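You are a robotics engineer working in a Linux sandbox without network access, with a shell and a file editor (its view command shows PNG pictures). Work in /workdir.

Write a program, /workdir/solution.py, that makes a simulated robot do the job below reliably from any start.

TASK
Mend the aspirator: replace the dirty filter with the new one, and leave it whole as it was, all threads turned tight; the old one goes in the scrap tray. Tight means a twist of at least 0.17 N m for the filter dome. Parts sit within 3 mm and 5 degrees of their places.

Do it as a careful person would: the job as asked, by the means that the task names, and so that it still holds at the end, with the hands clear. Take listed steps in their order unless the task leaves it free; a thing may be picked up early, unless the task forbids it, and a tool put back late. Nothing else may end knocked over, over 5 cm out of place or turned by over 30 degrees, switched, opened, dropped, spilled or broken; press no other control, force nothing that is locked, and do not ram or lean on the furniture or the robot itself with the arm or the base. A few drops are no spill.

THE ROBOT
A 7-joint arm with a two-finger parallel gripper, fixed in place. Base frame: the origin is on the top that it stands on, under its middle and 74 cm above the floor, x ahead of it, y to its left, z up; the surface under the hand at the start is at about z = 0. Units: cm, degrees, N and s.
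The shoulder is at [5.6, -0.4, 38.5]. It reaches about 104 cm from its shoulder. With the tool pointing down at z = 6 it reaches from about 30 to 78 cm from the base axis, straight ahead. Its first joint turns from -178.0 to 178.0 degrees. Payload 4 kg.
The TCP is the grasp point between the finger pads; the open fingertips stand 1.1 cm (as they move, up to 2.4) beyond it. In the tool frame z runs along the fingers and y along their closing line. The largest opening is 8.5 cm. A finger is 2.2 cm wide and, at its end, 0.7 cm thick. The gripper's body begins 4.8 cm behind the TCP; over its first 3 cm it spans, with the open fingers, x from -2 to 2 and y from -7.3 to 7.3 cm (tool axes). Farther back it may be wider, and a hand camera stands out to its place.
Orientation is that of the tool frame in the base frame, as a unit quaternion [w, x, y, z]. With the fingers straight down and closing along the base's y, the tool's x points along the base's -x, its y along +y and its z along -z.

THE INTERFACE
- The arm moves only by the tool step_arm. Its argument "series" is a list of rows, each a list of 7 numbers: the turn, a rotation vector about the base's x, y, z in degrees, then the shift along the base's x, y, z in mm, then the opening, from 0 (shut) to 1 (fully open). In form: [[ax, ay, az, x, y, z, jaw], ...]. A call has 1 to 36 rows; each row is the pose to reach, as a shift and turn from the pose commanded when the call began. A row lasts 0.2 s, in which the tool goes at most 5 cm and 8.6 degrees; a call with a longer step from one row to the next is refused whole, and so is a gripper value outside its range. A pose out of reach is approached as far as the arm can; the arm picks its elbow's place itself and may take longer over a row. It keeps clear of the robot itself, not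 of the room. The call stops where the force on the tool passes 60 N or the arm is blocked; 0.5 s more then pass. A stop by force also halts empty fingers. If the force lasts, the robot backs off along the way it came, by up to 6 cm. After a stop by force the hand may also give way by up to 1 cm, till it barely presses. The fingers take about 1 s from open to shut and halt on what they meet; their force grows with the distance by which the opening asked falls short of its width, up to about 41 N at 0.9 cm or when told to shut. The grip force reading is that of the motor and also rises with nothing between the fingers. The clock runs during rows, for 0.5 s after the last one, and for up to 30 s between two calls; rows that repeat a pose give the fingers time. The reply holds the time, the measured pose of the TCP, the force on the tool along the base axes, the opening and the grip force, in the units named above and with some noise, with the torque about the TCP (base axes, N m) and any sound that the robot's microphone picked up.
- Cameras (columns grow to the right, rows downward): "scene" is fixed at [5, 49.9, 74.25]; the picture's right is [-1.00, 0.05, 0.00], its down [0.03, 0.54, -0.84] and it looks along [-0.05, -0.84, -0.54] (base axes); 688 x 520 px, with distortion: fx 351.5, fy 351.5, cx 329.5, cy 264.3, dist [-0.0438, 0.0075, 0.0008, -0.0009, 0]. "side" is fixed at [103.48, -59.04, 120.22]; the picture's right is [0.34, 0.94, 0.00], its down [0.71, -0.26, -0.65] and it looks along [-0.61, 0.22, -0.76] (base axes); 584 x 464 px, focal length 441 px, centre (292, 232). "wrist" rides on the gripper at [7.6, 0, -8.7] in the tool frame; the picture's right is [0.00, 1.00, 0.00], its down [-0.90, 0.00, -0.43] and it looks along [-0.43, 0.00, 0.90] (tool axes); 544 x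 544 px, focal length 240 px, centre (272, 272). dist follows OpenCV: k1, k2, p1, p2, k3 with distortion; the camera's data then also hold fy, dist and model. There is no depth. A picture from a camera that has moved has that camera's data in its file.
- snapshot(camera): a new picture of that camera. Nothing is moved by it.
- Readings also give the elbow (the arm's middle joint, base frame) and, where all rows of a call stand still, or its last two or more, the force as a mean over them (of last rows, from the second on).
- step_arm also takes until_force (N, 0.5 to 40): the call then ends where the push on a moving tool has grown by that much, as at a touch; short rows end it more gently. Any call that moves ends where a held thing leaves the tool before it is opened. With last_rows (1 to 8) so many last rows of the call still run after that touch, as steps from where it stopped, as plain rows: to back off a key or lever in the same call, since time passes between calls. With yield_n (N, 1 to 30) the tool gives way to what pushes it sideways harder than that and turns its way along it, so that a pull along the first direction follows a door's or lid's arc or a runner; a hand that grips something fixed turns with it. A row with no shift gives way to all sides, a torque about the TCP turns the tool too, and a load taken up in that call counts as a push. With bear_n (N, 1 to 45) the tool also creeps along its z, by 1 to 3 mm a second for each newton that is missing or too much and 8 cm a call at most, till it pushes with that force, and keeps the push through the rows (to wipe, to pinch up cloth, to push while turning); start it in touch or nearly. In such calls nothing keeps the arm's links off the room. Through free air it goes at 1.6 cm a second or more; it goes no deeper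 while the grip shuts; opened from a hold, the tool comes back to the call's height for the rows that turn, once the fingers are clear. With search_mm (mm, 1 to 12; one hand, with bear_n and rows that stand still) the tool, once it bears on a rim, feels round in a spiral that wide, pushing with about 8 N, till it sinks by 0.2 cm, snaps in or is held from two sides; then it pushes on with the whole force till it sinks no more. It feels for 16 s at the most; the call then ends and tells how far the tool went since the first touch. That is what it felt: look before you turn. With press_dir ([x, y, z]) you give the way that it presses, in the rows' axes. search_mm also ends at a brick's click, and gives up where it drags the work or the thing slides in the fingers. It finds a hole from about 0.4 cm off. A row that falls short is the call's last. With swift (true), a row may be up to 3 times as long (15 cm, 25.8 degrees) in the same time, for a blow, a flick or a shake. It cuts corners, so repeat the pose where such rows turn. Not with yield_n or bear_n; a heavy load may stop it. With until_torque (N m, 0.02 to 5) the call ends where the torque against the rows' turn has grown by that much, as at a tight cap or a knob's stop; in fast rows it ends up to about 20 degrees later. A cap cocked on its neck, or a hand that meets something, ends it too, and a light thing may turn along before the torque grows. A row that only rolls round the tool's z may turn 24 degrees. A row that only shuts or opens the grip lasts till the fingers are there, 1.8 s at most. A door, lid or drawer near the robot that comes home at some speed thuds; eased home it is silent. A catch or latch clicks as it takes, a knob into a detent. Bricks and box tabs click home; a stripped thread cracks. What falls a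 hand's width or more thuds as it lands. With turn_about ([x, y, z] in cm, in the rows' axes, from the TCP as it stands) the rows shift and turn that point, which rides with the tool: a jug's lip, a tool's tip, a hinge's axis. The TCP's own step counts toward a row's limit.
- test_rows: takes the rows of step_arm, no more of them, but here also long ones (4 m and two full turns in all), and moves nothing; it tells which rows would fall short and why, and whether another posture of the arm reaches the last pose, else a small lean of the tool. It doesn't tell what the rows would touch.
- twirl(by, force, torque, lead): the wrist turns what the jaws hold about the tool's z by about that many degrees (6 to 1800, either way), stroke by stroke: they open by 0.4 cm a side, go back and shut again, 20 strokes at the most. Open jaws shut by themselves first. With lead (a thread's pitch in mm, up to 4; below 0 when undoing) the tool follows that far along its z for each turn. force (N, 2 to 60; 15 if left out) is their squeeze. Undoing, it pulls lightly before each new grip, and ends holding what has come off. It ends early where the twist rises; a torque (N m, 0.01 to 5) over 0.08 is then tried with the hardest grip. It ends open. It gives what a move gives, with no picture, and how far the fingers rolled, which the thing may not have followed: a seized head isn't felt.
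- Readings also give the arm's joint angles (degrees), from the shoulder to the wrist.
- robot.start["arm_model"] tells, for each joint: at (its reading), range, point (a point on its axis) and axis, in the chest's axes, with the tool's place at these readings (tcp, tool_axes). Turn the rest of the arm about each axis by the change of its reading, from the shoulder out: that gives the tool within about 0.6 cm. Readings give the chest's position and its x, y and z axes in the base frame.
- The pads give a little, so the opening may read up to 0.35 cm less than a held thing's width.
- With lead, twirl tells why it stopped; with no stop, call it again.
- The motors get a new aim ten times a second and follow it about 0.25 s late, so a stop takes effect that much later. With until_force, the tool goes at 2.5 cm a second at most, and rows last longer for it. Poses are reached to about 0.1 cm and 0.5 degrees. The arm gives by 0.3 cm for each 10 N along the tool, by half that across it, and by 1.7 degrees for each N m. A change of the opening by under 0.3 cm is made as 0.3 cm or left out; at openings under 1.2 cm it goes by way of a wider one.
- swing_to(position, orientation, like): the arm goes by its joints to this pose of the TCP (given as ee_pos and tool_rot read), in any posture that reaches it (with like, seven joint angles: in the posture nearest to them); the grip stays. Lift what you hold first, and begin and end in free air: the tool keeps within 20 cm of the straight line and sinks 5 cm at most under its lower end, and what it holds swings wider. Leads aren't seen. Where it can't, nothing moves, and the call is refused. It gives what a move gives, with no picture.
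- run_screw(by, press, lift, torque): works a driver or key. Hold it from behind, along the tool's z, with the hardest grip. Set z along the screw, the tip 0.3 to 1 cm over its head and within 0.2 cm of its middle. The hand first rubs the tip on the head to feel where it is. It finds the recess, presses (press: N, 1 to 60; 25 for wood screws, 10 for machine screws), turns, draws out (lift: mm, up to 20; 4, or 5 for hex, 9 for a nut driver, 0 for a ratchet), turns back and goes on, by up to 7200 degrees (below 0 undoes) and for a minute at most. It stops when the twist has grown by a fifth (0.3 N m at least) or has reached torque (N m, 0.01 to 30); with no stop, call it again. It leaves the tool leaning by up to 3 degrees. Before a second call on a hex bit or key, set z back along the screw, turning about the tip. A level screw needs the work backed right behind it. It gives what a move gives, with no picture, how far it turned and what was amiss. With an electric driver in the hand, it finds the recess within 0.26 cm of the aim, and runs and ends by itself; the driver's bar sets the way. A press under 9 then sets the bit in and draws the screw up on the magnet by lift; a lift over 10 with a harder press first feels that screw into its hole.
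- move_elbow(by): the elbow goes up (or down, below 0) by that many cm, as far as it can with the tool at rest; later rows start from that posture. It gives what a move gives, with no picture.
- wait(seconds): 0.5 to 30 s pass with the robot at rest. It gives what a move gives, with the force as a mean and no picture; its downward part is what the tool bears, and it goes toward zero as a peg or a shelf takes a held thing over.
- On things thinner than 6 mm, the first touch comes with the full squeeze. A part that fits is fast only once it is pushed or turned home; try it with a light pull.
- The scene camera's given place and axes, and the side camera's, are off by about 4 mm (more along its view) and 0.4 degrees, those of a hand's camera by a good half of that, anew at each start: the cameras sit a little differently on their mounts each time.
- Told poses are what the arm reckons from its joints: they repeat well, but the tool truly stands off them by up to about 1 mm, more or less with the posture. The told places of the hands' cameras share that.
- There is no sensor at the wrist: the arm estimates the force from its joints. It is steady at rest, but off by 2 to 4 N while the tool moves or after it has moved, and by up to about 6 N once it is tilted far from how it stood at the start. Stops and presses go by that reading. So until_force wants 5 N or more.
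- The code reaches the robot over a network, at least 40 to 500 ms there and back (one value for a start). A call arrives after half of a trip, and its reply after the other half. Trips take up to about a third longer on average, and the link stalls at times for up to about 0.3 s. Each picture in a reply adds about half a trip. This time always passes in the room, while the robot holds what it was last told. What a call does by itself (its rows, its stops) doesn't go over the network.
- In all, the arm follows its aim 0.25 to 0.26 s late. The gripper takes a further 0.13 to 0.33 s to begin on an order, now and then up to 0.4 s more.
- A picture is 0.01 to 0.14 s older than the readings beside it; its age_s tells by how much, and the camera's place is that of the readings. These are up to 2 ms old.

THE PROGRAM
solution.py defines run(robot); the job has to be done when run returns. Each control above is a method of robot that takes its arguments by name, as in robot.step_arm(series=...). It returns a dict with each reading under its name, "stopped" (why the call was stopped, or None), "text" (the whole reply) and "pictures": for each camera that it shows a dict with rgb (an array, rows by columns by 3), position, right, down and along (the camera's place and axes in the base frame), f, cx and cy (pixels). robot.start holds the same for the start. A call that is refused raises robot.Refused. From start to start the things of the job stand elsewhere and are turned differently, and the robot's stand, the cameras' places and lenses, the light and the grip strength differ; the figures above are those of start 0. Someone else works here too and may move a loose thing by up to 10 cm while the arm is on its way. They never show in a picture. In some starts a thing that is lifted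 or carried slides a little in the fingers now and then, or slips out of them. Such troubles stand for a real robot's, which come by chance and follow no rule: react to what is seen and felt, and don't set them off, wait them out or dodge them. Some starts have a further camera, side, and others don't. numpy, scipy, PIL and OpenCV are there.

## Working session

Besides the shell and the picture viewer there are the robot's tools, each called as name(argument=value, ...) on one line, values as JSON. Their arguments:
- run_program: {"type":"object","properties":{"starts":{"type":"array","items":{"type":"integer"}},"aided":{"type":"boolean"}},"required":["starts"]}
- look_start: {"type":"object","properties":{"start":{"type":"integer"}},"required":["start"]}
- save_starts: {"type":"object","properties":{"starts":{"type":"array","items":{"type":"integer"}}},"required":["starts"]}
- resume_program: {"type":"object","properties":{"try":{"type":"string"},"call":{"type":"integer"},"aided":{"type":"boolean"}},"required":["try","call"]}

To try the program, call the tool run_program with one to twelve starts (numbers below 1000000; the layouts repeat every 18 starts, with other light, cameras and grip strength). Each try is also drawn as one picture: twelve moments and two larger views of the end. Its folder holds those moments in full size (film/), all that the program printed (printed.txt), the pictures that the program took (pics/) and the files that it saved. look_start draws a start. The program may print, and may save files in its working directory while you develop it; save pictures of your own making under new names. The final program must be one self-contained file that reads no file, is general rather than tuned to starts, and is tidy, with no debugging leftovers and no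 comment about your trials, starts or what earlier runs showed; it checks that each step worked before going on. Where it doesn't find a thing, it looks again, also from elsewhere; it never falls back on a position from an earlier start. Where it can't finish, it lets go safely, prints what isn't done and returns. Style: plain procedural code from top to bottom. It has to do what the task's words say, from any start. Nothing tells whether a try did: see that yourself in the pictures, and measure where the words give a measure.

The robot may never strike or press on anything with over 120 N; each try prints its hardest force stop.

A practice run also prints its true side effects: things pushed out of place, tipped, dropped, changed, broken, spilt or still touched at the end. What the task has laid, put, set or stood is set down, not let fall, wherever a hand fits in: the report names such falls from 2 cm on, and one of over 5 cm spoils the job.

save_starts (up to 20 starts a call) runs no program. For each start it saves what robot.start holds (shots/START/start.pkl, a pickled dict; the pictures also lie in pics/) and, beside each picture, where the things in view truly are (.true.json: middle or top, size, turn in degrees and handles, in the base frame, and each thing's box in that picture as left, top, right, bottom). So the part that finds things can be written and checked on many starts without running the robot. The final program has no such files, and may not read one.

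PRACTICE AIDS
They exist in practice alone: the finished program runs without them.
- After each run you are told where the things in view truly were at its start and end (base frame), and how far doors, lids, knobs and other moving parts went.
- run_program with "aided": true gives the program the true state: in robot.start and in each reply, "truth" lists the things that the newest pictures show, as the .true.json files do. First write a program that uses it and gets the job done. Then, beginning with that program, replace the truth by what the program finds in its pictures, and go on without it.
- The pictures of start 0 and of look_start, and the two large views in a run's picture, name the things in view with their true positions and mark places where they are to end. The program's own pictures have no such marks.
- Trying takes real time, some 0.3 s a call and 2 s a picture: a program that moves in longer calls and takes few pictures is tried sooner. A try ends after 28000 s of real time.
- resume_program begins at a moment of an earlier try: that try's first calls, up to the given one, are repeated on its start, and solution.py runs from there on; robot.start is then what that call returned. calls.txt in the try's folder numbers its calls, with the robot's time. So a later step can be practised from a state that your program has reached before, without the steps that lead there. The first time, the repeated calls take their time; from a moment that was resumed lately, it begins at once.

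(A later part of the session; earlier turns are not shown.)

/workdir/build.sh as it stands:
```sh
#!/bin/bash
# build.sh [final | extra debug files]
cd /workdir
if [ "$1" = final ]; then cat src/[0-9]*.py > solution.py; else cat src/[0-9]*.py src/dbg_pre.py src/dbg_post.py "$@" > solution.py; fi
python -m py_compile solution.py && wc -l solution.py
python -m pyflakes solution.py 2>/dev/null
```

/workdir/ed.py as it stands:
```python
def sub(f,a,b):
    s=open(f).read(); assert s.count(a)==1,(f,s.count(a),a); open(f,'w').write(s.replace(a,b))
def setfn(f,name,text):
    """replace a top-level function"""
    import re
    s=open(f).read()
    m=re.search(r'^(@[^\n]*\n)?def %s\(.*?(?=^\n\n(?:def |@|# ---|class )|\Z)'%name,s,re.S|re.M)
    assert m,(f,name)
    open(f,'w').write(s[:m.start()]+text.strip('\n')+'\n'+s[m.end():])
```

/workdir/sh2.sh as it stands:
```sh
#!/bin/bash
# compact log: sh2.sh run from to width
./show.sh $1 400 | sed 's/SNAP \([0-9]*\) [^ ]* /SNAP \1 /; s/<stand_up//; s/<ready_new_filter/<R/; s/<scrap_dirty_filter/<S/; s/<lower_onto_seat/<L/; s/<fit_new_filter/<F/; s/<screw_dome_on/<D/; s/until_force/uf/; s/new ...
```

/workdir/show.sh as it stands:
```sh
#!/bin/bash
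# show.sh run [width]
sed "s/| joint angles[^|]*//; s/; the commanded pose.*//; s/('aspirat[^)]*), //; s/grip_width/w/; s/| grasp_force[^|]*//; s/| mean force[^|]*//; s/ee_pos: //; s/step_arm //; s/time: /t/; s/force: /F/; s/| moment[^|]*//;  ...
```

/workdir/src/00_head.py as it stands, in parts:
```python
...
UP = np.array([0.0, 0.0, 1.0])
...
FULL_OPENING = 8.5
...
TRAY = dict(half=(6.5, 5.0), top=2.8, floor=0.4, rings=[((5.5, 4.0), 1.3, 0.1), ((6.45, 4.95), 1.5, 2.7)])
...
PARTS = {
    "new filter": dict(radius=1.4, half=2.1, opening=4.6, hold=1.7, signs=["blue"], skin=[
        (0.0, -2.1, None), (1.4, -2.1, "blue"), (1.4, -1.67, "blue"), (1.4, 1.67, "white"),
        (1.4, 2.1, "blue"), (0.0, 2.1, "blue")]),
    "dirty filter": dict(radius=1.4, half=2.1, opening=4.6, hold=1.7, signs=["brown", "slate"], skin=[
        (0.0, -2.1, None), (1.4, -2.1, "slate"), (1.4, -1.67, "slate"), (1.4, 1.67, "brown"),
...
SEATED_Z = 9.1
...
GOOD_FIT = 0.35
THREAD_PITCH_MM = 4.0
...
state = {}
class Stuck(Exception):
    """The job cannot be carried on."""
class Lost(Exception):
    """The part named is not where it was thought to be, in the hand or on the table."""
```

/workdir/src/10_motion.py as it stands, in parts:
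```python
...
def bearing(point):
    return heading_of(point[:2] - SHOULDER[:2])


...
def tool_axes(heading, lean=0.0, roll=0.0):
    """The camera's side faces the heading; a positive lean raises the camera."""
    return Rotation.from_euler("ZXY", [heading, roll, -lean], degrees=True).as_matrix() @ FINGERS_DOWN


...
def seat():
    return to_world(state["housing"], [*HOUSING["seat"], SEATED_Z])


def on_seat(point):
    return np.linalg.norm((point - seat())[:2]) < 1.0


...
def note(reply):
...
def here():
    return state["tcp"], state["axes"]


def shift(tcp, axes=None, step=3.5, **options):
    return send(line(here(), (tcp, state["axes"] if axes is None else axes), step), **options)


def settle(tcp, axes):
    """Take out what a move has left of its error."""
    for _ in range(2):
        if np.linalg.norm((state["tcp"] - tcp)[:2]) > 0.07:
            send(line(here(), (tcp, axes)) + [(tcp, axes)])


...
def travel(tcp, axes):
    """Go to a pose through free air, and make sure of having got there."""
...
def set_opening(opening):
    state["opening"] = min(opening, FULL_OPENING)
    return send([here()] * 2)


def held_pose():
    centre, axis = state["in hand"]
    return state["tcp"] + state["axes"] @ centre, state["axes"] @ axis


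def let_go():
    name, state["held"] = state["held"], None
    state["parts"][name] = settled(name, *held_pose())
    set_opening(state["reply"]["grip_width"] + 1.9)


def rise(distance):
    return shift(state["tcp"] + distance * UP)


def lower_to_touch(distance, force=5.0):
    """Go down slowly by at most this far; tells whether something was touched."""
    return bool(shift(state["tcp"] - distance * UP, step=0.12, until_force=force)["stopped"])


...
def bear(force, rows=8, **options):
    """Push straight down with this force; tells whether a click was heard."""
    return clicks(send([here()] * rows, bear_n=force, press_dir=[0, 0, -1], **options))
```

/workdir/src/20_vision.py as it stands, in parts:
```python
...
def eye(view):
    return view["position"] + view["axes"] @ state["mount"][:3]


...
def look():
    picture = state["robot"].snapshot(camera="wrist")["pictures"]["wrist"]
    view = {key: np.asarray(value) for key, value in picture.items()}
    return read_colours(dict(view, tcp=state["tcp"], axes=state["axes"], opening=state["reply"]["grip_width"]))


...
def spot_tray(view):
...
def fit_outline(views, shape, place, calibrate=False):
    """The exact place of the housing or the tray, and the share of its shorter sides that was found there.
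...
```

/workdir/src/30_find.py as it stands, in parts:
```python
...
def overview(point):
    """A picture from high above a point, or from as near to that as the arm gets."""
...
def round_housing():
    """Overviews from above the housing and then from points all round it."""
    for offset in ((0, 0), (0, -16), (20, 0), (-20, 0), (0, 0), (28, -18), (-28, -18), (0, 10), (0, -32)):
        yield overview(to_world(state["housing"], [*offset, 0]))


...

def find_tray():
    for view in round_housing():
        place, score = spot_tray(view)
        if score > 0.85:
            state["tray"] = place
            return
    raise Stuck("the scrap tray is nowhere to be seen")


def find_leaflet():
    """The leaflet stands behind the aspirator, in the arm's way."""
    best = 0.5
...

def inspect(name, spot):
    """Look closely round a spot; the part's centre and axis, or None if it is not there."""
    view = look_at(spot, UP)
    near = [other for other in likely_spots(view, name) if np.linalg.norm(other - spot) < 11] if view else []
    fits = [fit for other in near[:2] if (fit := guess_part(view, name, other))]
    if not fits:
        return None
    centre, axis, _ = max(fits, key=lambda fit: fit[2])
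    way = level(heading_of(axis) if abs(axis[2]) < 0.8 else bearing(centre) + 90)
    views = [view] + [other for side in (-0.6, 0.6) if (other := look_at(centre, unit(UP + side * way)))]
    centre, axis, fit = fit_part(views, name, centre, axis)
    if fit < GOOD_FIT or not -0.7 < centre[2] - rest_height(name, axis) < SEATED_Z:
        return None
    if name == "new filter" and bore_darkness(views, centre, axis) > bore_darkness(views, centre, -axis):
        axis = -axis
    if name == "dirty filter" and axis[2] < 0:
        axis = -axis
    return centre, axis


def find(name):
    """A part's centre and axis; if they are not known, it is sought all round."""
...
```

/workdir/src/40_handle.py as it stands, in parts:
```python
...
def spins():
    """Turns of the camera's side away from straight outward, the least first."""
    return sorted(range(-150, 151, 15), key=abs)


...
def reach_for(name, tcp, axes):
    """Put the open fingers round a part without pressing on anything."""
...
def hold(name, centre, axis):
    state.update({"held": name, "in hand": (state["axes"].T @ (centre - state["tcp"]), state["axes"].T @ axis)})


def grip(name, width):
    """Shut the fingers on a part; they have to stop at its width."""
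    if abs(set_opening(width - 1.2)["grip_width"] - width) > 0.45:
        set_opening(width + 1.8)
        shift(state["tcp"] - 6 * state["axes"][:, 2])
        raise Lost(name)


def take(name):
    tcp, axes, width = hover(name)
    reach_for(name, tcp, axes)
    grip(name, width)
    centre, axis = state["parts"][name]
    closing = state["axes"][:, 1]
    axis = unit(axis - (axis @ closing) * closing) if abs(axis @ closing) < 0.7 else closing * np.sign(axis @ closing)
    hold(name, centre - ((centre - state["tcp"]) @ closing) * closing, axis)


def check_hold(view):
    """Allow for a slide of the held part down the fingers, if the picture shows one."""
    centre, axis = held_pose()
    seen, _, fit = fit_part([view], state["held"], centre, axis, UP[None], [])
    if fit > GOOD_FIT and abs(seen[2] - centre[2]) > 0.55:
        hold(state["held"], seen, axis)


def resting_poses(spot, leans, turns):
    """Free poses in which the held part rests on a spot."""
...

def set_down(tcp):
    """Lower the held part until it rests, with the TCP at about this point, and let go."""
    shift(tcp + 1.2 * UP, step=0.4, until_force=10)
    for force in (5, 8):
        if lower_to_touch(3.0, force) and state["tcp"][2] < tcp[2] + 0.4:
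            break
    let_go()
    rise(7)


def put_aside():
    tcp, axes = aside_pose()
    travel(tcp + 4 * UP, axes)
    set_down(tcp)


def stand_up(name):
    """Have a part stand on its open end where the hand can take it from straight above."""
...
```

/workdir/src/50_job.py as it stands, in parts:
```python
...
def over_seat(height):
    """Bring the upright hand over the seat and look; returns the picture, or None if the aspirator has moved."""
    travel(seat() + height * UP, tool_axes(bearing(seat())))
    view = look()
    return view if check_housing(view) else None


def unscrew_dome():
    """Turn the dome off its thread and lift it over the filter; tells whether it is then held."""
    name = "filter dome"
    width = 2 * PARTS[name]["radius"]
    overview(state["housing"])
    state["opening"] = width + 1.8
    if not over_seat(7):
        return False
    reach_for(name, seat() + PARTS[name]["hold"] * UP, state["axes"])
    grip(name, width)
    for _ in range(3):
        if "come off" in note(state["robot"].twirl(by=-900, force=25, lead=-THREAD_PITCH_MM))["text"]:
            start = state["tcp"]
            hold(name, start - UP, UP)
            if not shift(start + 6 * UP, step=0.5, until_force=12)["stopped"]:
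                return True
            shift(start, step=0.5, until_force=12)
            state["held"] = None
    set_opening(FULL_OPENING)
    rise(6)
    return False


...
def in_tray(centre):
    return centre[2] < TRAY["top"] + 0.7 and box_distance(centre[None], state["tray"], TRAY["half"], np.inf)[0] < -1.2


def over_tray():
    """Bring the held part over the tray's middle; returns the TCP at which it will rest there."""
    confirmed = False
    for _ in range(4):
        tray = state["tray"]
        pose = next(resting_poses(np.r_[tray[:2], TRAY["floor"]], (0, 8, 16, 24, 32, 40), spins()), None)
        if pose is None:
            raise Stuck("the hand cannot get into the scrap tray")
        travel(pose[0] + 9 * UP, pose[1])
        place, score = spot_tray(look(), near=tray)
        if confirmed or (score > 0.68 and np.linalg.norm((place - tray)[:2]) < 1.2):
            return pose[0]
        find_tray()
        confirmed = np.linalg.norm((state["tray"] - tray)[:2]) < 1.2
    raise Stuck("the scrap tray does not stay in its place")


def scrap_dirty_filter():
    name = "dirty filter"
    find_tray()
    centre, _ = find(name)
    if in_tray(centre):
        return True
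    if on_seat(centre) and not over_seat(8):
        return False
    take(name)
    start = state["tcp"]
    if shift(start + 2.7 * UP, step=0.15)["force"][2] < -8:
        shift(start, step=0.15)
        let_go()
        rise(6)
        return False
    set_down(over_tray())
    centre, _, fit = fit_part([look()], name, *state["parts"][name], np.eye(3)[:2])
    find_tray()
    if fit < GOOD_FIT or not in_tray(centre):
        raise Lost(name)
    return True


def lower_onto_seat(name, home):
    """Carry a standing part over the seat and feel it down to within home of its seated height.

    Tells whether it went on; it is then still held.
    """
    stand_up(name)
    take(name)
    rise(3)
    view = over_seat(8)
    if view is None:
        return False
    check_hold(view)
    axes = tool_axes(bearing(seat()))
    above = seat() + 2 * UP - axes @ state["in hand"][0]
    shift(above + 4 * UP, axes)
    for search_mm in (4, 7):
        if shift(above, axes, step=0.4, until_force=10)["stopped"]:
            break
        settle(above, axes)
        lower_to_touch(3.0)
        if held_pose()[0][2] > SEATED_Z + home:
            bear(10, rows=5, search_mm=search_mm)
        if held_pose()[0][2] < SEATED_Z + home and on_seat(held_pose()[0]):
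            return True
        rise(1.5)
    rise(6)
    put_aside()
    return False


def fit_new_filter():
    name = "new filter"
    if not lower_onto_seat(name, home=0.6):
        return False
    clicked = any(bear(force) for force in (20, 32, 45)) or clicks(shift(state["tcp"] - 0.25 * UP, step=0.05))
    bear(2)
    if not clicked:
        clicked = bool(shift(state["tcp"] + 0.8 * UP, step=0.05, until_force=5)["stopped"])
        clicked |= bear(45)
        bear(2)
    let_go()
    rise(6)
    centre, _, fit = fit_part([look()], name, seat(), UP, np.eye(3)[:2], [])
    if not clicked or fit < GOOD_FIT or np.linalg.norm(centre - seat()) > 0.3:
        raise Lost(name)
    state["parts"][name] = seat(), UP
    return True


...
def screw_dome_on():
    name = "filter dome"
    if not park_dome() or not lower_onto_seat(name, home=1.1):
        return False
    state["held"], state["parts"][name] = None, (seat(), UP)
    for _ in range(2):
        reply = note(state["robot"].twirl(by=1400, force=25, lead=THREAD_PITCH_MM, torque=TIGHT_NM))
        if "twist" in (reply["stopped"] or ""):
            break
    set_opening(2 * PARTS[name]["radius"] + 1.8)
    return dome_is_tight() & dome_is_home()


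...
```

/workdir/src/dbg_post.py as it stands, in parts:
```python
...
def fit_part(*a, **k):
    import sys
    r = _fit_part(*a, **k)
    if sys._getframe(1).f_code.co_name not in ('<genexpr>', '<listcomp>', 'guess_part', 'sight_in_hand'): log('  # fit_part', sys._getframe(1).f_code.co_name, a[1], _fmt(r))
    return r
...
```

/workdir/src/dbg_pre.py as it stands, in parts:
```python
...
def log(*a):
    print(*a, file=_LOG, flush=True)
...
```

```bash
cd /workdir && python - <<'E'
from ed import *
H='src/40_handle.py'; J='src/50_job.py'; F='src/30_find.py'
setfn(F,'find_tray','''
def find_tray():
    for view in round_housing():
        place, score = spot_tray(view)
        if score > 0.75:
            place, share = fit_outline([view], TRAY, place)
            if share > 0.4:
                state["tray"] = place
                return
    raise Stuck("the scrap tray is nowhere to be seen")
''')
sub(F,'''def inspect(name, spot):''','''def check_tray(view):
    """Measure the tray's place anew in a close picture; tells whether it has stayed where it was."""
    before = state["tray"]
    place, share = fit_outline([view], TRAY, before)
    if share > 0.25:
        state["tray"] = place
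    else:
        find_tray()
    return share > 0.25 and np.linalg.norm((place - before)[:2]) < 1.0


def inspect(name, spot):''')
setfn(J,'over_tray','''
def over_tray():
    """Bring the held part over the tray's middle; returns the TCP at which it will rest there."""
    for _ in range(4):
        pose = next(resting_poses(np.r_[state["tray"][:2], TRAY["floor"]], (0, 8, 16, 24, 32, 40), spins()), None)
        if pose is None:
            raise Stuck("the hand cannot get into the scrap tray")
        travel(pose[0] + 9 * UP, pose[1])
        if check_tray(look()):
            return pose[0]
    raise Stuck("the scrap tray is not where it was seen")
''')
setfn(J,'scrap_dirty_filter','''
def scrap_dirty_filter():
    name = "dirty filter"
    centre, _ = find(name)
    find_tray()
    if in_tray(centre):
        return True
    if on_seat(centre) and not over_seat(8):
        return False
    take(name)
    set_down(over_tray())
    view = look()
    centre, _, fit = fit_part([view], name, *state["parts"][name], np.eye(3)[:2])
    check_tray(view)
    if fit < GOOD_FIT or not in_tray(centre):
        raise Lost(name)
    return True
''')
sub(H,'''def take(name):
''','''def lift(distance, limit=30):
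    """Draw the held part slowly up; if it pulls the aspirator along, set it back and let go."""
    name, start = state["held"], state["tcp"]
    reply = shift(start + distance * UP, step=0.25, until_force=limit)
    if reply["stopped"] or reply["force"][2] < -12:
        shift(start, step=0.25)
        let_go()
        rise(6)
        raise Lost(name)


def take(name):
    """Grip a part and lift it a little."""
''')
sub(H,'''closing) * closing, axis)
''','''closing) * closing, axis)
    lift(3)
''')
sub(H,'''            take(name)
            rise(3)
''','''            take(name)
''')
setfn(H,'set_down','''
def set_down(tcp):
    """Lower the held part until it rests, with the TCP at about this point, and let go."""
    name = state["held"]
    shift(tcp + 1.5 * UP, step=0.4, until_force=10)
    for force in (5, 8):
        if lower_to_touch(3.0, force) and state["tcp"][2] < tcp[2] + 0.4:
            break
    slid = np.clip(state["tcp"][2] - tcp[2], -1.5, 1.5)
    let_go()
    centre, axis = state["parts"][name]
    state["parts"][name] = centre - slid * UP, axis
    rise(7)
''')
setfn(J,'unscrew_dome','''
def unscrew_dome():
    """Turn the dome off its thread and lift it over the filter; tells whether it is then held."""
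    name = "filter dome"
    width = 2 * PARTS[name]["radius"]
    overview(state["housing"])
    state["opening"] = width + 1.8
    if not over_seat(7):
        return False
    reach_for(name, seat() + PARTS[name]["hold"] * UP, state["axes"])
    grip(name, width)
    for _ in range(3):
        if "come off" in note(state["robot"].twirl(by=-900, force=25, lead=-THREAD_PITCH_MM))["text"]:
            hold(name, state["tcp"] - UP, UP)
            lift(6, limit=12)
            return True
    set_opening(FULL_OPENING)
    rise(6)
    return False
''')
setfn(J,'lower_onto_seat','''
def lower_onto_seat(name, home, near_home):
    """Carry a standing part over the seat and feel it onto it; tells whether it went on, still held.

    It is on if it sinks to within home of its seated height, or to within near_home after a search.
    """
    stand_up(name)
    take(name)
    view = over_seat(8)
    if view is None:
        return False
    check_hold(view)
    axes = tool_axes(bearing(seat()))
    above = seat() + 2.2 * UP - axes @ state["in hand"][0]
    shift(above + 4 * UP, axes)
    for search_mm in (4, 7):
        shift(above, axes, step=0.4, until_force=10)
        if not state["reply"]["stopped"]:
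            settle(above, axes)
        lower_to_touch(3.0)
        if held_pose()[0][2] < SEATED_Z + home:
            return True
        bear(10, rows=5, search_mm=search_mm)
        if held_pose()[0][2] < SEATED_Z + near_home and on_seat(held_pose()[0]):
            return True
        bear(2)
        lift(2, limit=12)
    lift(5, limit=12)
    put_aside()
    return False
''')
sub(J,'home=0.6)','home=0.6, near_home=0.7)')
sub(J,'home=1.1)','home=1.1, near_home=2.0)')
sub('src/dbg_post.py','spot_tray ','spot_tray check_tray ')
E
./build.sh
```

```text
1277 solution.py
```

run_program(starts=[0,2,3,6,10,11,12,13,14,16,17], aided=true)

```text
start 0: the program ran to its end; ended at 380 s after 109 calls; force stops 0; side effects: none; picture: runs/019_start0/film.png
truly, at the start (base frame, cm): aspirator middle [59.4, -15.1, 4.2], turned 141.0 degrees; new filter middle [70.0, -31.7, 2.3], turned -154.0 degrees; filter dome middle [55.3, -12.5, 9.1], turned 141.0 degrees; dirty filter middle [55.3, -12.5, 9.1], turned 141.0 degrees; scrap tray top [41.4, -1.0, 0.4], turned 115.0 degrees; filter leaflet middle [32.7, -22.1, 13.3], turned 140.0 degrees
truly, at the end (base frame, cm): aspirator middle [59.3, -15.0, 4.2], turned 141.0 degrees; new filter middle [55.2, -12.5, 9.1], turned 166.0 degrees; filter dome middle [55.2, -12.5, 9.1], turned -39.0 degrees; dirty filter middle [41.7, -1.1, 2.5], turned 155.0 degrees; scrap tray top [41.4, -1.0, 0.4], turned 115.0 degrees; filter leaflet middle [32.7, -22.1, 13.3], turned 140.0 degrees; scrap tray middle [41.4, -1.0, 1.4], turned 115.0 degrees; filter board middle [73.1, -28.7, 0.5], turned 136.0 degrees
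The new filter is in, the dome is tight and the dirty filter is in the scrap tray.

start 2: the program ran to its end; ended at 395 s after 118 calls; force stops 0; side effects: none; picture: runs/019_start2/film.png
truly, at the start (base frame, cm): aspirator middle [36.4, 48.7, 4.2], turned 92.0 degrees; new filter middle [30.9, 23.2, 1.9], turned -154.0 degrees; filter dome middle [35.6, 53.4, 9.1], turned 92.0 degrees; dirty filter middle [35.6, 53.4, 9.1], turned 92.0 degrees; scrap tray top [32.9, 73.2, 0.4], turned 82.0 degrees; filter leaflet middle [10.5, 49.8, 13.3], turned 87.0 degrees
truly, at the end (base frame, cm): aspirator middle [36.3, 48.6, 4.2], turned 93.0 degrees; new filter middle [35.5, 53.4, 9.1], turned -14.0 degrees; filter dome middle [35.5, 53.4, 9.1], turned -86.0 degrees; dirty filter middle [33.3, 73.7, 2.5], turned 102.0 degrees; scrap tray top [32.9, 73.2, 0.4], turned 82.0 degrees; filter leaflet middle [10.5, 49.8, 13.3], turned 87.0 degrees; scrap tray middle [32.9, 73.2, 1.4], turned 82.0 degrees; filter board middle [33.3, 29.6, 0.5], turned 97.0 degrees
The new filter is in, the dome is tight and the dirty filter is in the scrap tray.

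start 3: the program ran to its end; ended at 367 s after 120 calls; force stops 0; side effects: none; picture: runs/019_start3/film.png
truly, at the start (base frame, cm): aspirator middle [58.3, -14.1, 4.2], turned 146.0 degrees; new filter middle [70.3, -30.0, 2.3], turned 80.0 degrees; filter dome middle [54.0, -11.9, 9.1], turned 146.0 degrees; dirty filter middle [54.0, -11.9, 9.1], turned 146.0 degrees; scrap tray top [39.8, -3.3, 0.4], turned 142.0 degrees; filter leaflet middle [31.9, -27.2, 13.3], turned 123.0 degrees; filter board middle [69.1, -34.0, 0.5], turned 144.0 degrees; scrap tray middle [39.8, -3.3, 1.4], turned 142.0 degrees
truly, at the end (base frame, cm): aspirator middle [58.3, -14.1, 4.2], turned 146.0 degrees; new filter middle [53.9, -11.9, 9.1], turned 155.0 degrees; filter dome middle [53.9, -11.9, 9.1], turned -31.0 degrees; dirty filter middle [39.6, -3.3, 2.5], turned 154.0 degrees; scrap tray top [39.8, -3.3, 0.4], turned 142.0 degrees; filter leaflet middle [31.9, -27.2, 13.3], turned 123.0 degrees; scrap tray middle [39.8, -3.3, 1.4], turned 142.0 degrees; filter board middle [69.1, -34.0, 0.5], turned 144.0 degrees
The new filter is in, the dome is tight and the dirty filter is in the scrap tray.

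start 6: the program ran to its end; ended at 385 s after 117 calls; force stops 0; side effects: none; picture: runs/019_start6/film.png
truly, at the start (base frame, cm): aspirator middle [6.4, -60.3, 4.2], turned -42.0 degrees; new filter middle [1.1, -36.6, 2.3], turned 21.0 degrees; filter dome middle [10.4, -63.1, 9.1], turned -42.0 degrees; dirty filter middle [10.4, -63.1, 9.1], turned -42.0 degrees; scrap tray top [30.1, -71.0, 0.4], turned -79.0 degrees; filter board middle [-0.4, -39.2, 0.5], turned -39.0 degrees
truly, at the end (base frame, cm): aspirator middle [6.6, -60.1, 4.2], turned -41.0 degrees; new filter middle [10.6, -62.8, 9.1], turned 113.0 degrees; filter dome middle [10.6, -62.8, 9.1], turned 140.0 degrees; dirty filter middle [30.3, -71.2, 2.5], turned -28.0 degrees; scrap tray top [30.1, -71.0, 0.4], turned -79.0 degrees; filter leaflet middle [34.2, -44.8, 13.3], turned -52.0 degrees; scrap tray middle [30.1, -71.0, 1.4], turned -79.0 degrees; filter board middle [-0.4, -39.2, 0.5], turned -39.0 degrees
The new filter is in, the dome is tight and the dirty filter is in the scrap tray.

start 10: the program ran to its end; ended at 405 s after 123 calls; force stops 0; side effects: none; picture: runs/019_start10/film.png
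truly, at the start (base frame, cm): aspirator middle [32.9, 48.6, 4.2], turned 93.0 degrees; new filter middle [30.5, 25.3, 2.3], turned 44.0 degrees; filter dome middle [32.0, 53.4, 9.1], turned 93.0 degrees; dirty filter middle [32.0, 53.4, 9.1], turned 93.0 degrees; scrap tray top [28.3, 70.9, 0.4], turned 66.0 degrees; filter board middle [28.9, 30.1, 0.5], turned 66.0 degrees; filter leaflet middle [7.2, 57.8, 13.3], turned 89.0 degrees; scrap tray middle [28.3, 70.9, 1.4], turned 66.0 degrees
truly, at the end (base frame, cm): aspirator middle [32.6, 48.6, 4.2], turned 92.0 degrees; new filter middle [31.9, 53.3, 9.1], turned -161.0 degrees; filter dome middle [31.9, 53.3, 9.1], turned -88.0 degrees; dirty filter middle [28.5, 71.2, 2.5], turned 103.0 degrees; scrap tray top [28.3, 70.9, 0.4], turned 66.0 degrees; filter leaflet middle [7.2, 57.8, 13.3], turned 89.0 degrees; scrap tray middle [28.3, 70.9, 1.4], turned 66.0 degrees; filter board middle [28.9, 30.1, 0.5], turned 66.0 degrees
The new filter is in, the dome is tight and the dirty filter is in the scrap tray.

start 11: the program ran to its end; ended at 327 s after 104 calls; force stops 0; side effects: none; picture: runs/019_start11/film.png
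truly, at the start (base frame, cm): aspirator middle [56.6, 9.7, 4.2], turned 35.0 degrees; new filter middle [38.5, -3.2, 2.3], turned 155.0 degrees; filter dome middle [60.2, 13.0, 9.1], turned 35.0 degrees; dirty filter middle [60.2, 13.0, 9.1], turned 35.0 degrees; scrap tray top [73.9, 29.3, 0.4], turned 70.0 degrees; filter leaflet middle [44.0, 32.9, 13.3], turned 35.0 degrees; filter board middle [42.8, -1.8, 0.5], turned 44.0 degrees; scrap tray middle [73.9, 29.3, 1.4], turned 70.0 degrees
truly, at the end (base frame, cm): aspirator middle [56.5, 9.9, 4.2], turned 35.0 degrees; new filter middle [60.0, 13.1, 9.1], turned -167.0 degrees; filter dome middle [60.0, 13.1, 9.1], turned -141.0 degrees; dirty filter middle [74.1, 29.3, 2.5], turned 44.0 degrees; scrap tray top [73.9, 29.3, 0.4], turned 70.0 degrees; filter leaflet middle [44.0, 32.9, 13.3], turned 35.0 degrees; scrap tray middle [73.9, 29.3, 1.4], turned 70.0 degrees; filter board middle [42.8, -1.8, 0.5], turned 44.0 degrees
The new filter is in, the dome is tight and the dirty filter is in the scrap tray.

start 12: the program ran to its end; ended at 387 s after 119 calls; force stops 0; side effects: none; picture: runs/019_start12/film.png
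truly, at the start (base frame, cm): aspirator middle [31.3, 49.0, 4.2], turned 82.0 degrees; new filter middle [33.5, 32.8, 2.3], turned -98.0 degrees; filter dome middle [31.4, 53.9, 9.1], turned 82.0 degrees; dirty filter middle [31.4, 53.9, 9.1], turned 82.0 degrees; scrap tray top [30.7, 68.9, 0.4], turned 88.0 degrees; filter leaflet middle [6.7, 56.8, 13.3], turned 84.0 degrees; scrap tray middle [30.7, 68.9, 1.4], turned 88.0 degrees; filter board middle [30.2, 31.1, 0.5], turned 101.0 degrees
truly, at the end (base frame, cm): aspirator middle [31.1, 49.0, 4.2], turned 83.0 degrees; new filter middle [31.1, 53.8, 9.1], turned -101.0 degrees; filter dome middle [31.1, 53.8, 9.1], turned -91.0 degrees; dirty filter middle [30.8, 69.2, 2.5], turned 88.0 degrees; scrap tray top [30.7, 68.9, 0.4], turned 88.0 degrees; filter leaflet middle [6.7, 56.8, 13.3], turned 84.0 degrees; scrap tray middle [30.7, 68.9, 1.4], turned 88.0 degrees; filter board middle [30.2, 31.1, 0.5], turned 101.0 degrees
The new filter is in, the dome is tight and the dirty filter is in the scrap tray.

start 13: the program ran to its end; ended at 366 s after 117 calls; force stops 0; side effects: none; picture: runs/019_start13/film.png
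truly, at the start (base frame, cm): aspirator middle [60.1, -9.8, 4.2], turned 134.0 degrees; new filter middle [74.9, -29.2, 2.3], turned 14.0 degrees; filter dome middle [56.4, -6.8, 9.1], turned 134.0 degrees; dirty filter middle [56.4, -6.8, 9.1], turned 134.0 degrees; scrap tray top [43.1, -0.7, 0.4], turned 135.0 degrees; scrap tray middle [43.1, -0.7, 1.4], turned 135.0 degrees
truly, at the end (base frame, cm): aspirator middle [60.0, -9.8, 4.2], turned 134.0 degrees; new filter middle [56.3, -6.8, 9.1], turned 179.0 degrees; filter dome middle [56.3, -6.8, 9.1], turned -46.0 degrees; dirty filter middle [43.2, -0.7, 2.5], turned 140.0 degrees; scrap tray top [43.1, -0.7, 0.4], turned 135.0 degrees; filter leaflet middle [46.8, -30.1, 13.3], turned 131.0 degrees; scrap tray middle [43.1, -0.7, 1.4], turned 135.0 degrees; filter board middle [70.6, -28.7, 0.5], turned 136.0 degrees
The new filter is in, the dome is tight and the dirty filter is in the scrap tray.

start 14: the program ran to its end; ended at 356 s after 117 calls; force stops 0; side effects: none; picture: runs/019_start14/film.png
truly, at the start (base frame, cm): aspirator middle [35.7, 48.6, 4.2], turned 97.0 degrees; new filter middle [33.5, 30.5, 2.3], turned -135.0 degrees; filter dome middle [34.6, 53.3, 9.1], turned 97.0 degrees; dirty filter middle [34.6, 53.3, 9.1], turned 97.0 degrees; scrap tray top [32.4, 70.1, 0.4], turned 64.0 degrees; filter leaflet middle [8.7, 60.7, 13.3], turned 77.0 degrees
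truly, at the end (base frame, cm): aspirator middle [35.5, 48.5, 4.2], turned 98.0 degrees; new filter middle [34.3, 53.2, 9.1], turned -129.0 degrees; filter dome middle [34.3, 53.2, 9.1], turned -84.0 degrees; dirty filter middle [32.6, 70.4, 2.5], turned 105.0 degrees; scrap tray top [32.4, 70.1, 0.4], turned 64.0 degrees; filter leaflet middle [8.7, 60.7, 13.3], turned 77.0 degrees; scrap tray middle [32.4, 70.1, 1.4], turned 64.0 degrees; filter board middle [32.2, 26.1, 0.5], turned 107.0 degrees
The new filter is in, the dome is tight and the dirty filter is in the scrap tray.

start 16: the program ran to its end; ended at 397 s after 110 calls; force stops 0; side effects: none; picture: runs/019_start16/film.png
truly, at the start (base frame, cm): aspirator middle [55.5, -16.3, 4.2], turned 127.0 degrees; new filter middle [66.8, -35.6, 2.3], turned -81.0 degrees; filter dome middle [52.1, -12.9, 9.1], turned 127.0 degrees; dirty filter middle [52.1, -12.9, 9.1], turned 127.0 degrees; scrap tray top [35.5, -2.6, 0.4], turned 122.0 degrees
truly, at the end (base frame, cm): aspirator middle [55.5, -16.3, 4.2], turned 127.0 degrees; new filter middle [52.1, -12.8, 9.1], turned 164.0 degrees; filter dome middle [52.1, -12.8, 9.1], turned -50.0 degrees; dirty filter middle [35.6, -2.5, 2.5], turned 139.0 degrees; scrap tray top [35.5, -2.6, 0.4], turned 122.0 degrees; scrap tray middle [35.5, -2.6, 1.4], turned 122.0 degrees; filter leaflet middle [29.3, -35.0, 13.3], turned 124.0 degrees; filter board middle [63.4, -33.3, 0.5], turned 133.0 degrees
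The new filter is in, the dome is tight and the dirty filter is in the scrap tray.

start 17: the program ran to its end; ended at 420 s after 133 calls; force stops 0; side effects: none; picture: runs/019_start17/film.png
truly, at the start (base frame, cm): aspirator middle [32.3, 46.3, 4.2], turned 76.0 degrees; new filter middle [31.3, 28.2, 2.3], turned -154.0 degrees; filter dome middle [32.9, 51.1, 9.1], turned 76.0 degrees; dirty filter middle [32.9, 51.1, 9.1], turned 76.0 degrees; scrap tray top [31.0, 68.1, 0.4], turned 60.0 degrees; filter leaflet middle [8.1, 48.6, 13.3], turned 80.0 degrees; scrap tray middle [31.0, 68.1, 1.4], turned 60.0 degrees; filter board middle [28.3, 27.8, 0.5], turned 103.0 degrees
truly, at the end (base frame, cm): aspirator middle [32.3, 46.3, 4.2], turned 76.0 degrees; new filter middle [32.9, 51.1, 9.1], turned -148.0 degrees; filter dome middle [32.9, 51.1, 9.1], turned -97.0 degrees; dirty filter middle [30.9, 68.2, 2.5], turned 82.0 degrees; scrap tray top [31.0, 68.1, 0.4], turned 60.0 degrees; filter leaflet middle [8.1, 48.6, 13.3], turned 80.0 degrees; scrap tray middle [31.0, 68.1, 1.4], turned 60.0 degrees; filter board middle [28.3, 27.8, 0.5], turned 103.0 degrees
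The new filter is in, the dome is tight and the dirty filter is in the scrap tray.
```

```bash
cd /workdir && cat > ev.py <<'E'
import sys,re,glob
for run in sys.argv[1:]:
    out=[]
    for l in open(run+'/log.txt'):
        n=l.split()[0]
        pos=re.search(r'ee_pos: \[([^\]]*)\]',l); z=pos and pos.group(1).split(', ')[2]
        if 'RAISED' in l and not l.startswith('  # lower_onto') and not l.startswith('  # unscrew'): out.append(l[4:].strip().replace('RAISED','!'))
        elif '-> False' in l: out.append(l.split()[1]+'=F')
        elif 'Traceback' in l or 'REFUSED' in l: out.append(l.strip()[:150])
        elif 'search_mm' in l: out.append('#%s search(%s z%s)'%(n,re.search(r'first touch: \[[^\]]*\]',l).group(0)[13:] if 'first touch' in l else '',z))
        elif 'snap' in l and 'heard' in l: out.append('snap@'+(re.search(r"bear_n': (\d+)",l).group(1) if 'bear_n' in l else l.split()[2][:20]))
        elif 'heard' in l and 'pop' not in l: out.append('#%s %s in %s'%(n,re.search(r'heard: [^|]*',l).group(0)[7:].strip(),l.split()[2].split('<')[1]))
        elif 'twirl' in l: out.append('tw'+re.search(r'rolled: (-?\d+)',l).group(1))
        elif 'lower_to_touch<dome_is_home' in l: out.append('top'+z)
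        elif 'lower_to_touch<lower_onto' in l: out.append('t'+z)
        elif 'until_torque' in l: out.append('row'+(re.search(r'stopped in row (\d+)',l) or [0,'-'])[1])
        elif 'stops so far' in l and 'stopped' in l: out.append('#%s STOP'%n)
        elif 'TRUE in hand' in l:
            a,b=[[float(x) for x in m.split()] for m in re.findall(r'\[([^\]]*)\]',l)]
            d=[round(x-y,1) for x,y in zip(a,b)]
            if max(map(abs,d))>0.3: out.append('slide%s'%d)
    print(run[5:],' '.join(out))
E
python ev.py runs/019_start*
```

```text
019_start0 tw-741 t10.89 snap@32 slide[-0.1, -0.0, 0.5] t11.37 #96 search([-0.01, 0.02, -0.03] z11.34) tw712 row3 top14.82
019_start10 ready_new_filter ! Lost new filter tw-731 t10.93 snap@45 t10.91 tw692 row3 top14.79
019_start11 tw-741 t10.95 snap@32 t10.89 tw692 row3 top14.81
019_start12 tw-731 #70 thud in over_seat fit_new_filter ! Lost new filter t10.96 snap@45 t10.98 tw692 row3 top14.87
019_start13 tw-741 t10.99 snap@45 t10.84 tw701 row8 top14.82
019_start14 tw-731 t11.13 snap@32 t10.79 tw692 row3 top14.8
019_start16 tw-751 t10.86 snap@45 t10.86 tw711 row4 top14.8
019_start17 ready_new_filter ! Lost new filter tw-731 t11.01 snap@45 t10.87 tw692 row4 top14.8
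019_start2 tw-721 fit_new_filter ! Lost new filter t10.91 snap@32 t10.88 tw682 row3 top14.84
019_start3 tw-751 fit_new_filter ! Lost new filter t10.9 snap@32 t10.86 tw702 row3 top14.81
019_start6 tw-721 t10.9 snap@20 t10.9 tw682 row3 top14.79
```

```bash
cd /workdir && for s in 2 3 10 17 12; do echo == $s; ./sh2.sh runs/019_start$s 0 999 130 | grep -B7 -m1 "RAISED Lost" | grep "SNAP\|fit_part\|RAISED\|thud\|bore" ; done; ./sh2.sh runs/019_start13 105 117 200 | grep -i "twirl\|torque"; grep "twirl screw" runs/019_start13/log.txt | cut -c1-600
```

```text
== 2
  # fit_part scrap_dirty_filter Oilter [33.37, 73.29, 2.5], [-0.01, 0.21, 0.98], 0.92
67 SNAP 20 [N, [49.4, 27.7, 2.1], -42.0, 0, D [50.0, 50.5, 3.3], -100.0, 0, O, [33.3, 73.7, 2.5], 102.0, 0]
  # fit_part hover Nter [41.73, 34.92, 2.1], [0.0, 0.0, 1.0], 0.00
  # lower_onto_seat RAISED Lost Nter
== 3
68 SNAP 20 [N, [63.9, 4.2, 2.1], 178.0, 0, D [69.8, -5.5, 3.3], -23.0, 0, O, [39.6, -3.3, 2.5], 154.0, 0]
  # fit_part hover Nter [63.96, 4.21, 2.1], [0.0, 0.0, 1.0], 0.67
  # bore_darkness  -> 0.00 
  # lower_onto_seat RAISED Lost Nter
== 10
  # fit_part hover Nter [45.68, 33.62, 1.4], [0.76, 0.65, 0.0], 0.84
  # ready_new_filter RAISED Lost Nter
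== 17
  # bore_darkness  -> 0.54 
  # bore_darkness  -> -0.01 
27 SNAP 11 [N, [28.1, 28.5, 2.3], -62.0, 90, D [32.9, 51.1, 9.1], 76.0, 0, O, [32.9, 51.1, 9.1], 76.0, 0]
  # fit_part hover Nter [28.02, 28.59, 2.32], [-0.76, -0.65, -0.02], 0.62
  # ready_new_filter RAISED Lost Nter
== 12
66 SNAP 20 [N, [47.8, 40.1, 2.1], -136.0, 0, D [46.6, 53.2, 3.3], -104.0, 0, O, [30.8, 69.2, 2.5], 88.0, 0]
  # fit_part hover Nter [47.89, 40.11, 2.09], [0.0, 0.0, 1.0], 0.76
  # bore_darkness  -> 0.02 
70 travel<over_seat<L<F 10  t230.9 | [35.63, 51.25, 16.98] | F[-0.5, 0.7, 0.7] | w: 1.64 | heard: thud | stopped in row 9: the hel
  # lower_onto_seat RAISED Lost Nter
105 twirl screw_dome_on 0 by: 1400, force: 25, lead: 4.0, torque: 0.3 t341.6 | [56.34, -6.85, 10.08] | F[0.5, -0.1, -1.3] | w: 6.59 | fingers rolled: 701.0 | strokes: 6 | stopped: the twist at the wri
109 dome_is_tight<D 29 until_torque: 0.3 t351.7 | [56.33, -6.85, 10.1] | F[1.8, -1.1, -0.2] | w: 5.25 | stopped in row 8: the torque grew by the amount asked
105 twirl screw_dome_on<persist 0 {'by': 1400, 'force': 25, 'lead': 4.0, 'torque': 0.3} time: 341.6 | ee_pos: [56.34, -6.85, 10.08] | force: [0.5, -0.1, -1.3] | mean force: [0.53, 0.04, -1.17] | moment: [-0.02, 0.18, 0.0] | grip_width: 6.59 | grasp_force: 0.0 | joint angles: [10.0, 52.0, 30.0, 94.2, -35.1, 43.9, -89.4] | fingers rolled: 701.0 | strokes: 6 | stopped: the twist at the wrist rose to the torque asked for
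```

```bash
cd /workdir && ./sh2.sh runs/019_start3 66 78 170; ./sh2.sh runs/019_start10 34 42 170;  ./sh2.sh runs/019_start12 70 84 170 | grep -v travel; ./sh2.sh runs/019_start2 28 36 140 | grep SNAP
```

```text
66 SNAP 19 [N, [63.9, 4.2, 2.1], 178.0, 0, D [69.8, -5.5, 3.3], -23.0, 0, O, [39.6, -3.3, 2.5], 154.0, 0]
  # fit_part scrap_dirty_filter Oilter [39.49, -3.33, 2.49], [0.15, -0.0, 0.99], 0.74
  # fit_outline  -> [39.83, -3.35, 142.44], 0.93 
  # check_tray  -> True 
  # scrap_dirty_filter  -> True 
67 travel<hover<take<L<F 12  t209.0 | [64.01, 4.18, 9.76] | F[0.2, -0.9, -1.0] | w: 4.73 
68 SNAP 20 [N, [63.9, 4.2, 2.1], 178.0, 0, D [69.8, -5.5, 3.3], -23.0, 0, O, [39.6, -3.3, 2.5], 154.0, 0]
  # fit_part hover Nter [63.96, 4.21, 2.1], [0.0, 0.0, 1.0], 0.67
  # bore_darkness  -> 0.00 
69 shift<reach_for<take<L<F 12 uf: 12 t212.3 | [63.93, 4.21, 3.83] | F[-0.4, -0.1, -0.4] | w: 4.73 
70 set_opening<grip<take<L<F 2  t214.0 | [63.93, 4.22, 3.88] | F[-0.1, 0.0, -0.3] | w: 2.75 
71 shift<lift<take<L<F 12 uf: 30 t217.8 | [63.9, 4.2, 6.73] | F[-0.3, -0.4, -2.1] | w: 2.75 
72 travel<over_seat<L<F 9  t219.4 | [62.36, 0.78, 16.82] | F[0.0, 0.1, -1.0] | w: 1.65 | stopped in row 5: the held thing left the tool
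  # lower_onto_seat RAISED Lost Nter
  # fit_new_filter RAISED Lost Nter
73 set_opening<find<L<F 2  t221.8 | [62.35, 0.78, 16.81] | F[-0.1, 0.1, -1.0] | w: 8.47 
74 travel<overview<round_housing<find<L 9  t224.3 | [57.93, -14.55, 40.03] | F[-0.9, -0.2, -2.0] | w: 8.47 
75 SNAP 21 [N, [63.6, 4.3, 2.1], 174.0, 0, D [69.8, -5.5, 3.3], -23.0, 0, O, [39.6, -3.3, 2.5], 154.0, 0]
  # likely_spots Nter -> [63.3, 5.2, 1.8], [37.4, -1.8, 1.8] 
76 travel<look_at<inspect<find 11  t227.4 | [55.83, 4.55, 12.17] | F[-0.2, -0.4, -0.8] | w: 8.51 
77 SNAP 22 [N, [63.6, 4.3, 2.1], 174.0, 0, D [69.8, -5.5, 3.3], -23.0, 0, O, [39.6, -3.3, 2.5], 154.0, 0]
  # likely_spots Nter -> [64.0, 4.5, 1.8], [42.3, -2.5, 1.8] 
  # guess_part Nter -> [63.69, 4.39, 2.52], [-0.01, -0.03, 1.0], 0.98 
78 travel<look_at<inspect<find 3  t229.3 | [55.29, -3.68, 12.06] | F[-1.0, -0.2, -0.8] | w: 8.47 
34 travel<hover<take<R 4  t79.0 | [48.07, 35.24, 8.31] | F[0.8, 1.4, -2.1] | w: 4.6 
35 SNAP 12 [N, [45.8, 33.7, 1.4], 130.0, 90, D [32.0, 53.4, 9.1], 93.0, 0, O, [32.0, 53.4, 9.1], 93.0, 0]
  # fit_part hover Nter [45.68, 33.62, 1.4], [0.76, 0.65, 0.0], 0.84
36 shift<reach_for<take<R 12 uf: 12 t82.9 | [46.04, 34.0, 2.79] | F[-0.6, 1.7, 1.5] | w: 4.6 
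37 settle<reach_for<take<R 2  t84.1 | [46.17, 33.96, 2.79] | F[-0.3, 1.1, 1.7] | w: 4.6 
38 set_opening<grip<take<R 2  t85.9 | [46.18, 33.98, 2.82] | F[0.1, 1.1, 2.1] | w: 2.75 
39 shift<lift<take<R 13 uf: 30 t89.4 | [46.13, 33.94, 5.82] | F[1.2, 2.9, 0.2] | w: 2.75 
  # aside_pose  -> [47.05, 34.43, 2.71], arr 
40 travel<put_aside<R 14  t92.2 | [46.65, 34.17, 7.47] | F[1.6, -1.8, -0.2] | w: 1.6 | stopped in row 9: the held thing left the tool
  # ready_new_filter RAISED Lost Nter
41 set_opening<find<R 2  t94.5 | [46.66, 34.17, 7.49] | F[1.3, -0.7, 0.1] | w: 8.53 
42 travel<overview<round_housing<find<R 12  t98.5 | [32.23, 48.56, 39.92] | F[0.5, 1.1, -1.1] | w: 8.53 
  # lower_onto_seat RAISED Lost Nter
  # fit_new_filter RAISED Lost Nter
71 set_opening<find<L<F 2  t233.1 | [35.59, 51.26, 16.94] | F[1.3, 0.5, 1.0] | w: 8.48 
73 SNAP 21 [N, [40.4, 47.7, 2.1], -136.0, 0, D [46.6, 53.2, 3.3], -104.0, 0, O, [30.8, 69.2, 2.5], 88.0, 0]
  # likely_spots Nter -> [40.9, 47.9, 1.8], [31.1, 71.7, 1.8] 
75 SNAP 22 [N, [40.4, 47.7, 2.1], -136.0, 0, D [46.6, 53.2, 3.3], -104.0, 0, O, [30.8, 69.2, 2.5], 88.0, 0]
  # likely_spots Nter -> [40.2, 47.9, 1.8], [31.1, 54.2, 7.4], [24.8, 57.7, 1.8] 
  # guess_part Nter -> [40.49, 47.84, 2.91], [0.0, -0.01, 1.0], 0.97 
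77 SNAP 23 [N, [40.4, 47.7, 2.1], -136.0, 0, D [46.6, 53.2, 3.3], -104.0, 0, O, [30.8, 69.2, 2.5], 88.0, 0]
79 SNAP 24 [N, [40.4, 47.7, 2.1], -136.0, 0, D [46.6, 53.2, 3.3], -104.0, 0, O, [30.8, 69.2, 2.5], 88.0, 0]
  # fit_part inspect Nter [40.51, 47.8, 2.13], [-0.02, 0.0, 1.0], 0.64
  # bore_darkness  -> 0.00 
  # bore_darkness  -> 0.25 
  # inspect Nter -> [40.51, 47.8, 2.13], [-0.02, 0.0, 1.0] 
81 SNAP 25 [N, [40.4, 47.7, 2.1], -136.0, 0, D [46.6, 53.2, 3.3], -104.0, 0, O, [30.8, 69.2, 2.5], 88.0, 0]
  # fit_part hover Nter [40.48, 47.76, 2.13], [0.0, 0.0, 1.0], 0.74
  # bore_darkness  -> 0.01 
82 shift<reach_for<take<L<F 13 uf: 12 t251.2 | [40.47, 47.8, 3.81] | F[0.0, 2.0, 3.7] | w: 4.61 
83 set_opening<grip<take<L<F 2  t253.0 | [40.46, 47.8, 3.82] | F[0.0, 2.2, 4.0] | w: 2.81 
84 shift<lift<take<L<F 13 uf: 30 t256.4 | [40.46, 47.73, 6.84] | F[-0.1, 1.3, -1.2] | w: 2.81 
35 SNAP 12 [N, [49.8, 33.1, 2.1], -41.0, 0, D [35.6, 53.4, 9.1], 92.0, 0, O, [35.6, 53.4, 9.1], 92.0, 0]
```

```bash
cd /workdir && cat > src/dbg_drop.py <<'E'

import sys as _sys, os as _os
_send = send
_rng = np.random.default_rng(int.from_bytes(_os.urandom(4), 'little'))
_drops = {}
def send(poses, **options):
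    name = state['held']
    if name and _sys._getframe(1).f_code.co_name == 'travel' and len(poses) > 3 and _drops.get(name, 0) < {'new filter': 2, 'dirty filter': 1, 'filter dome': 2}[name] and _rng.random() < (0.9 if name == 'dirty filter' else 0.55):
        _drops[name] = _drops.get(name, 0) + 1
        k = int(_rng.integers(0, len(poses)))
        if k > 30: k = 30
        tcp, axes = here()
        rows = [[*Rotation.from_matrix(a @ axes.T).as_rotvec(degrees=True), *(10 * (p - tcp)), state['opening'] / 8.5 + (0.3 if i >= k - 2 else 0)] for i, (p, a) in enumerate(poses[:k + 3])]
        log('  # INJECTED DROP', name, k, len(poses))
        state['robot'].step_arm(series=np.round(rows, 4).tolist())
        return note(state['robot'].step_arm(series=[[0, 0, 0, 0, 0, 0, state['opening'] / 8.5]] * 3))
    return _send(poses, **options)
E
sed -i "s/elif '-> False' in l/elif 'INJECTED' in l: out.append('DROP')\n        elif '# inspect' in l: out.append('insp'+('None' if 'None' in l else ''))\n        elif '-> False' in l/" ev.py
./build.sh src/dbg_drop.py
```

```text
1294 solution.py
```

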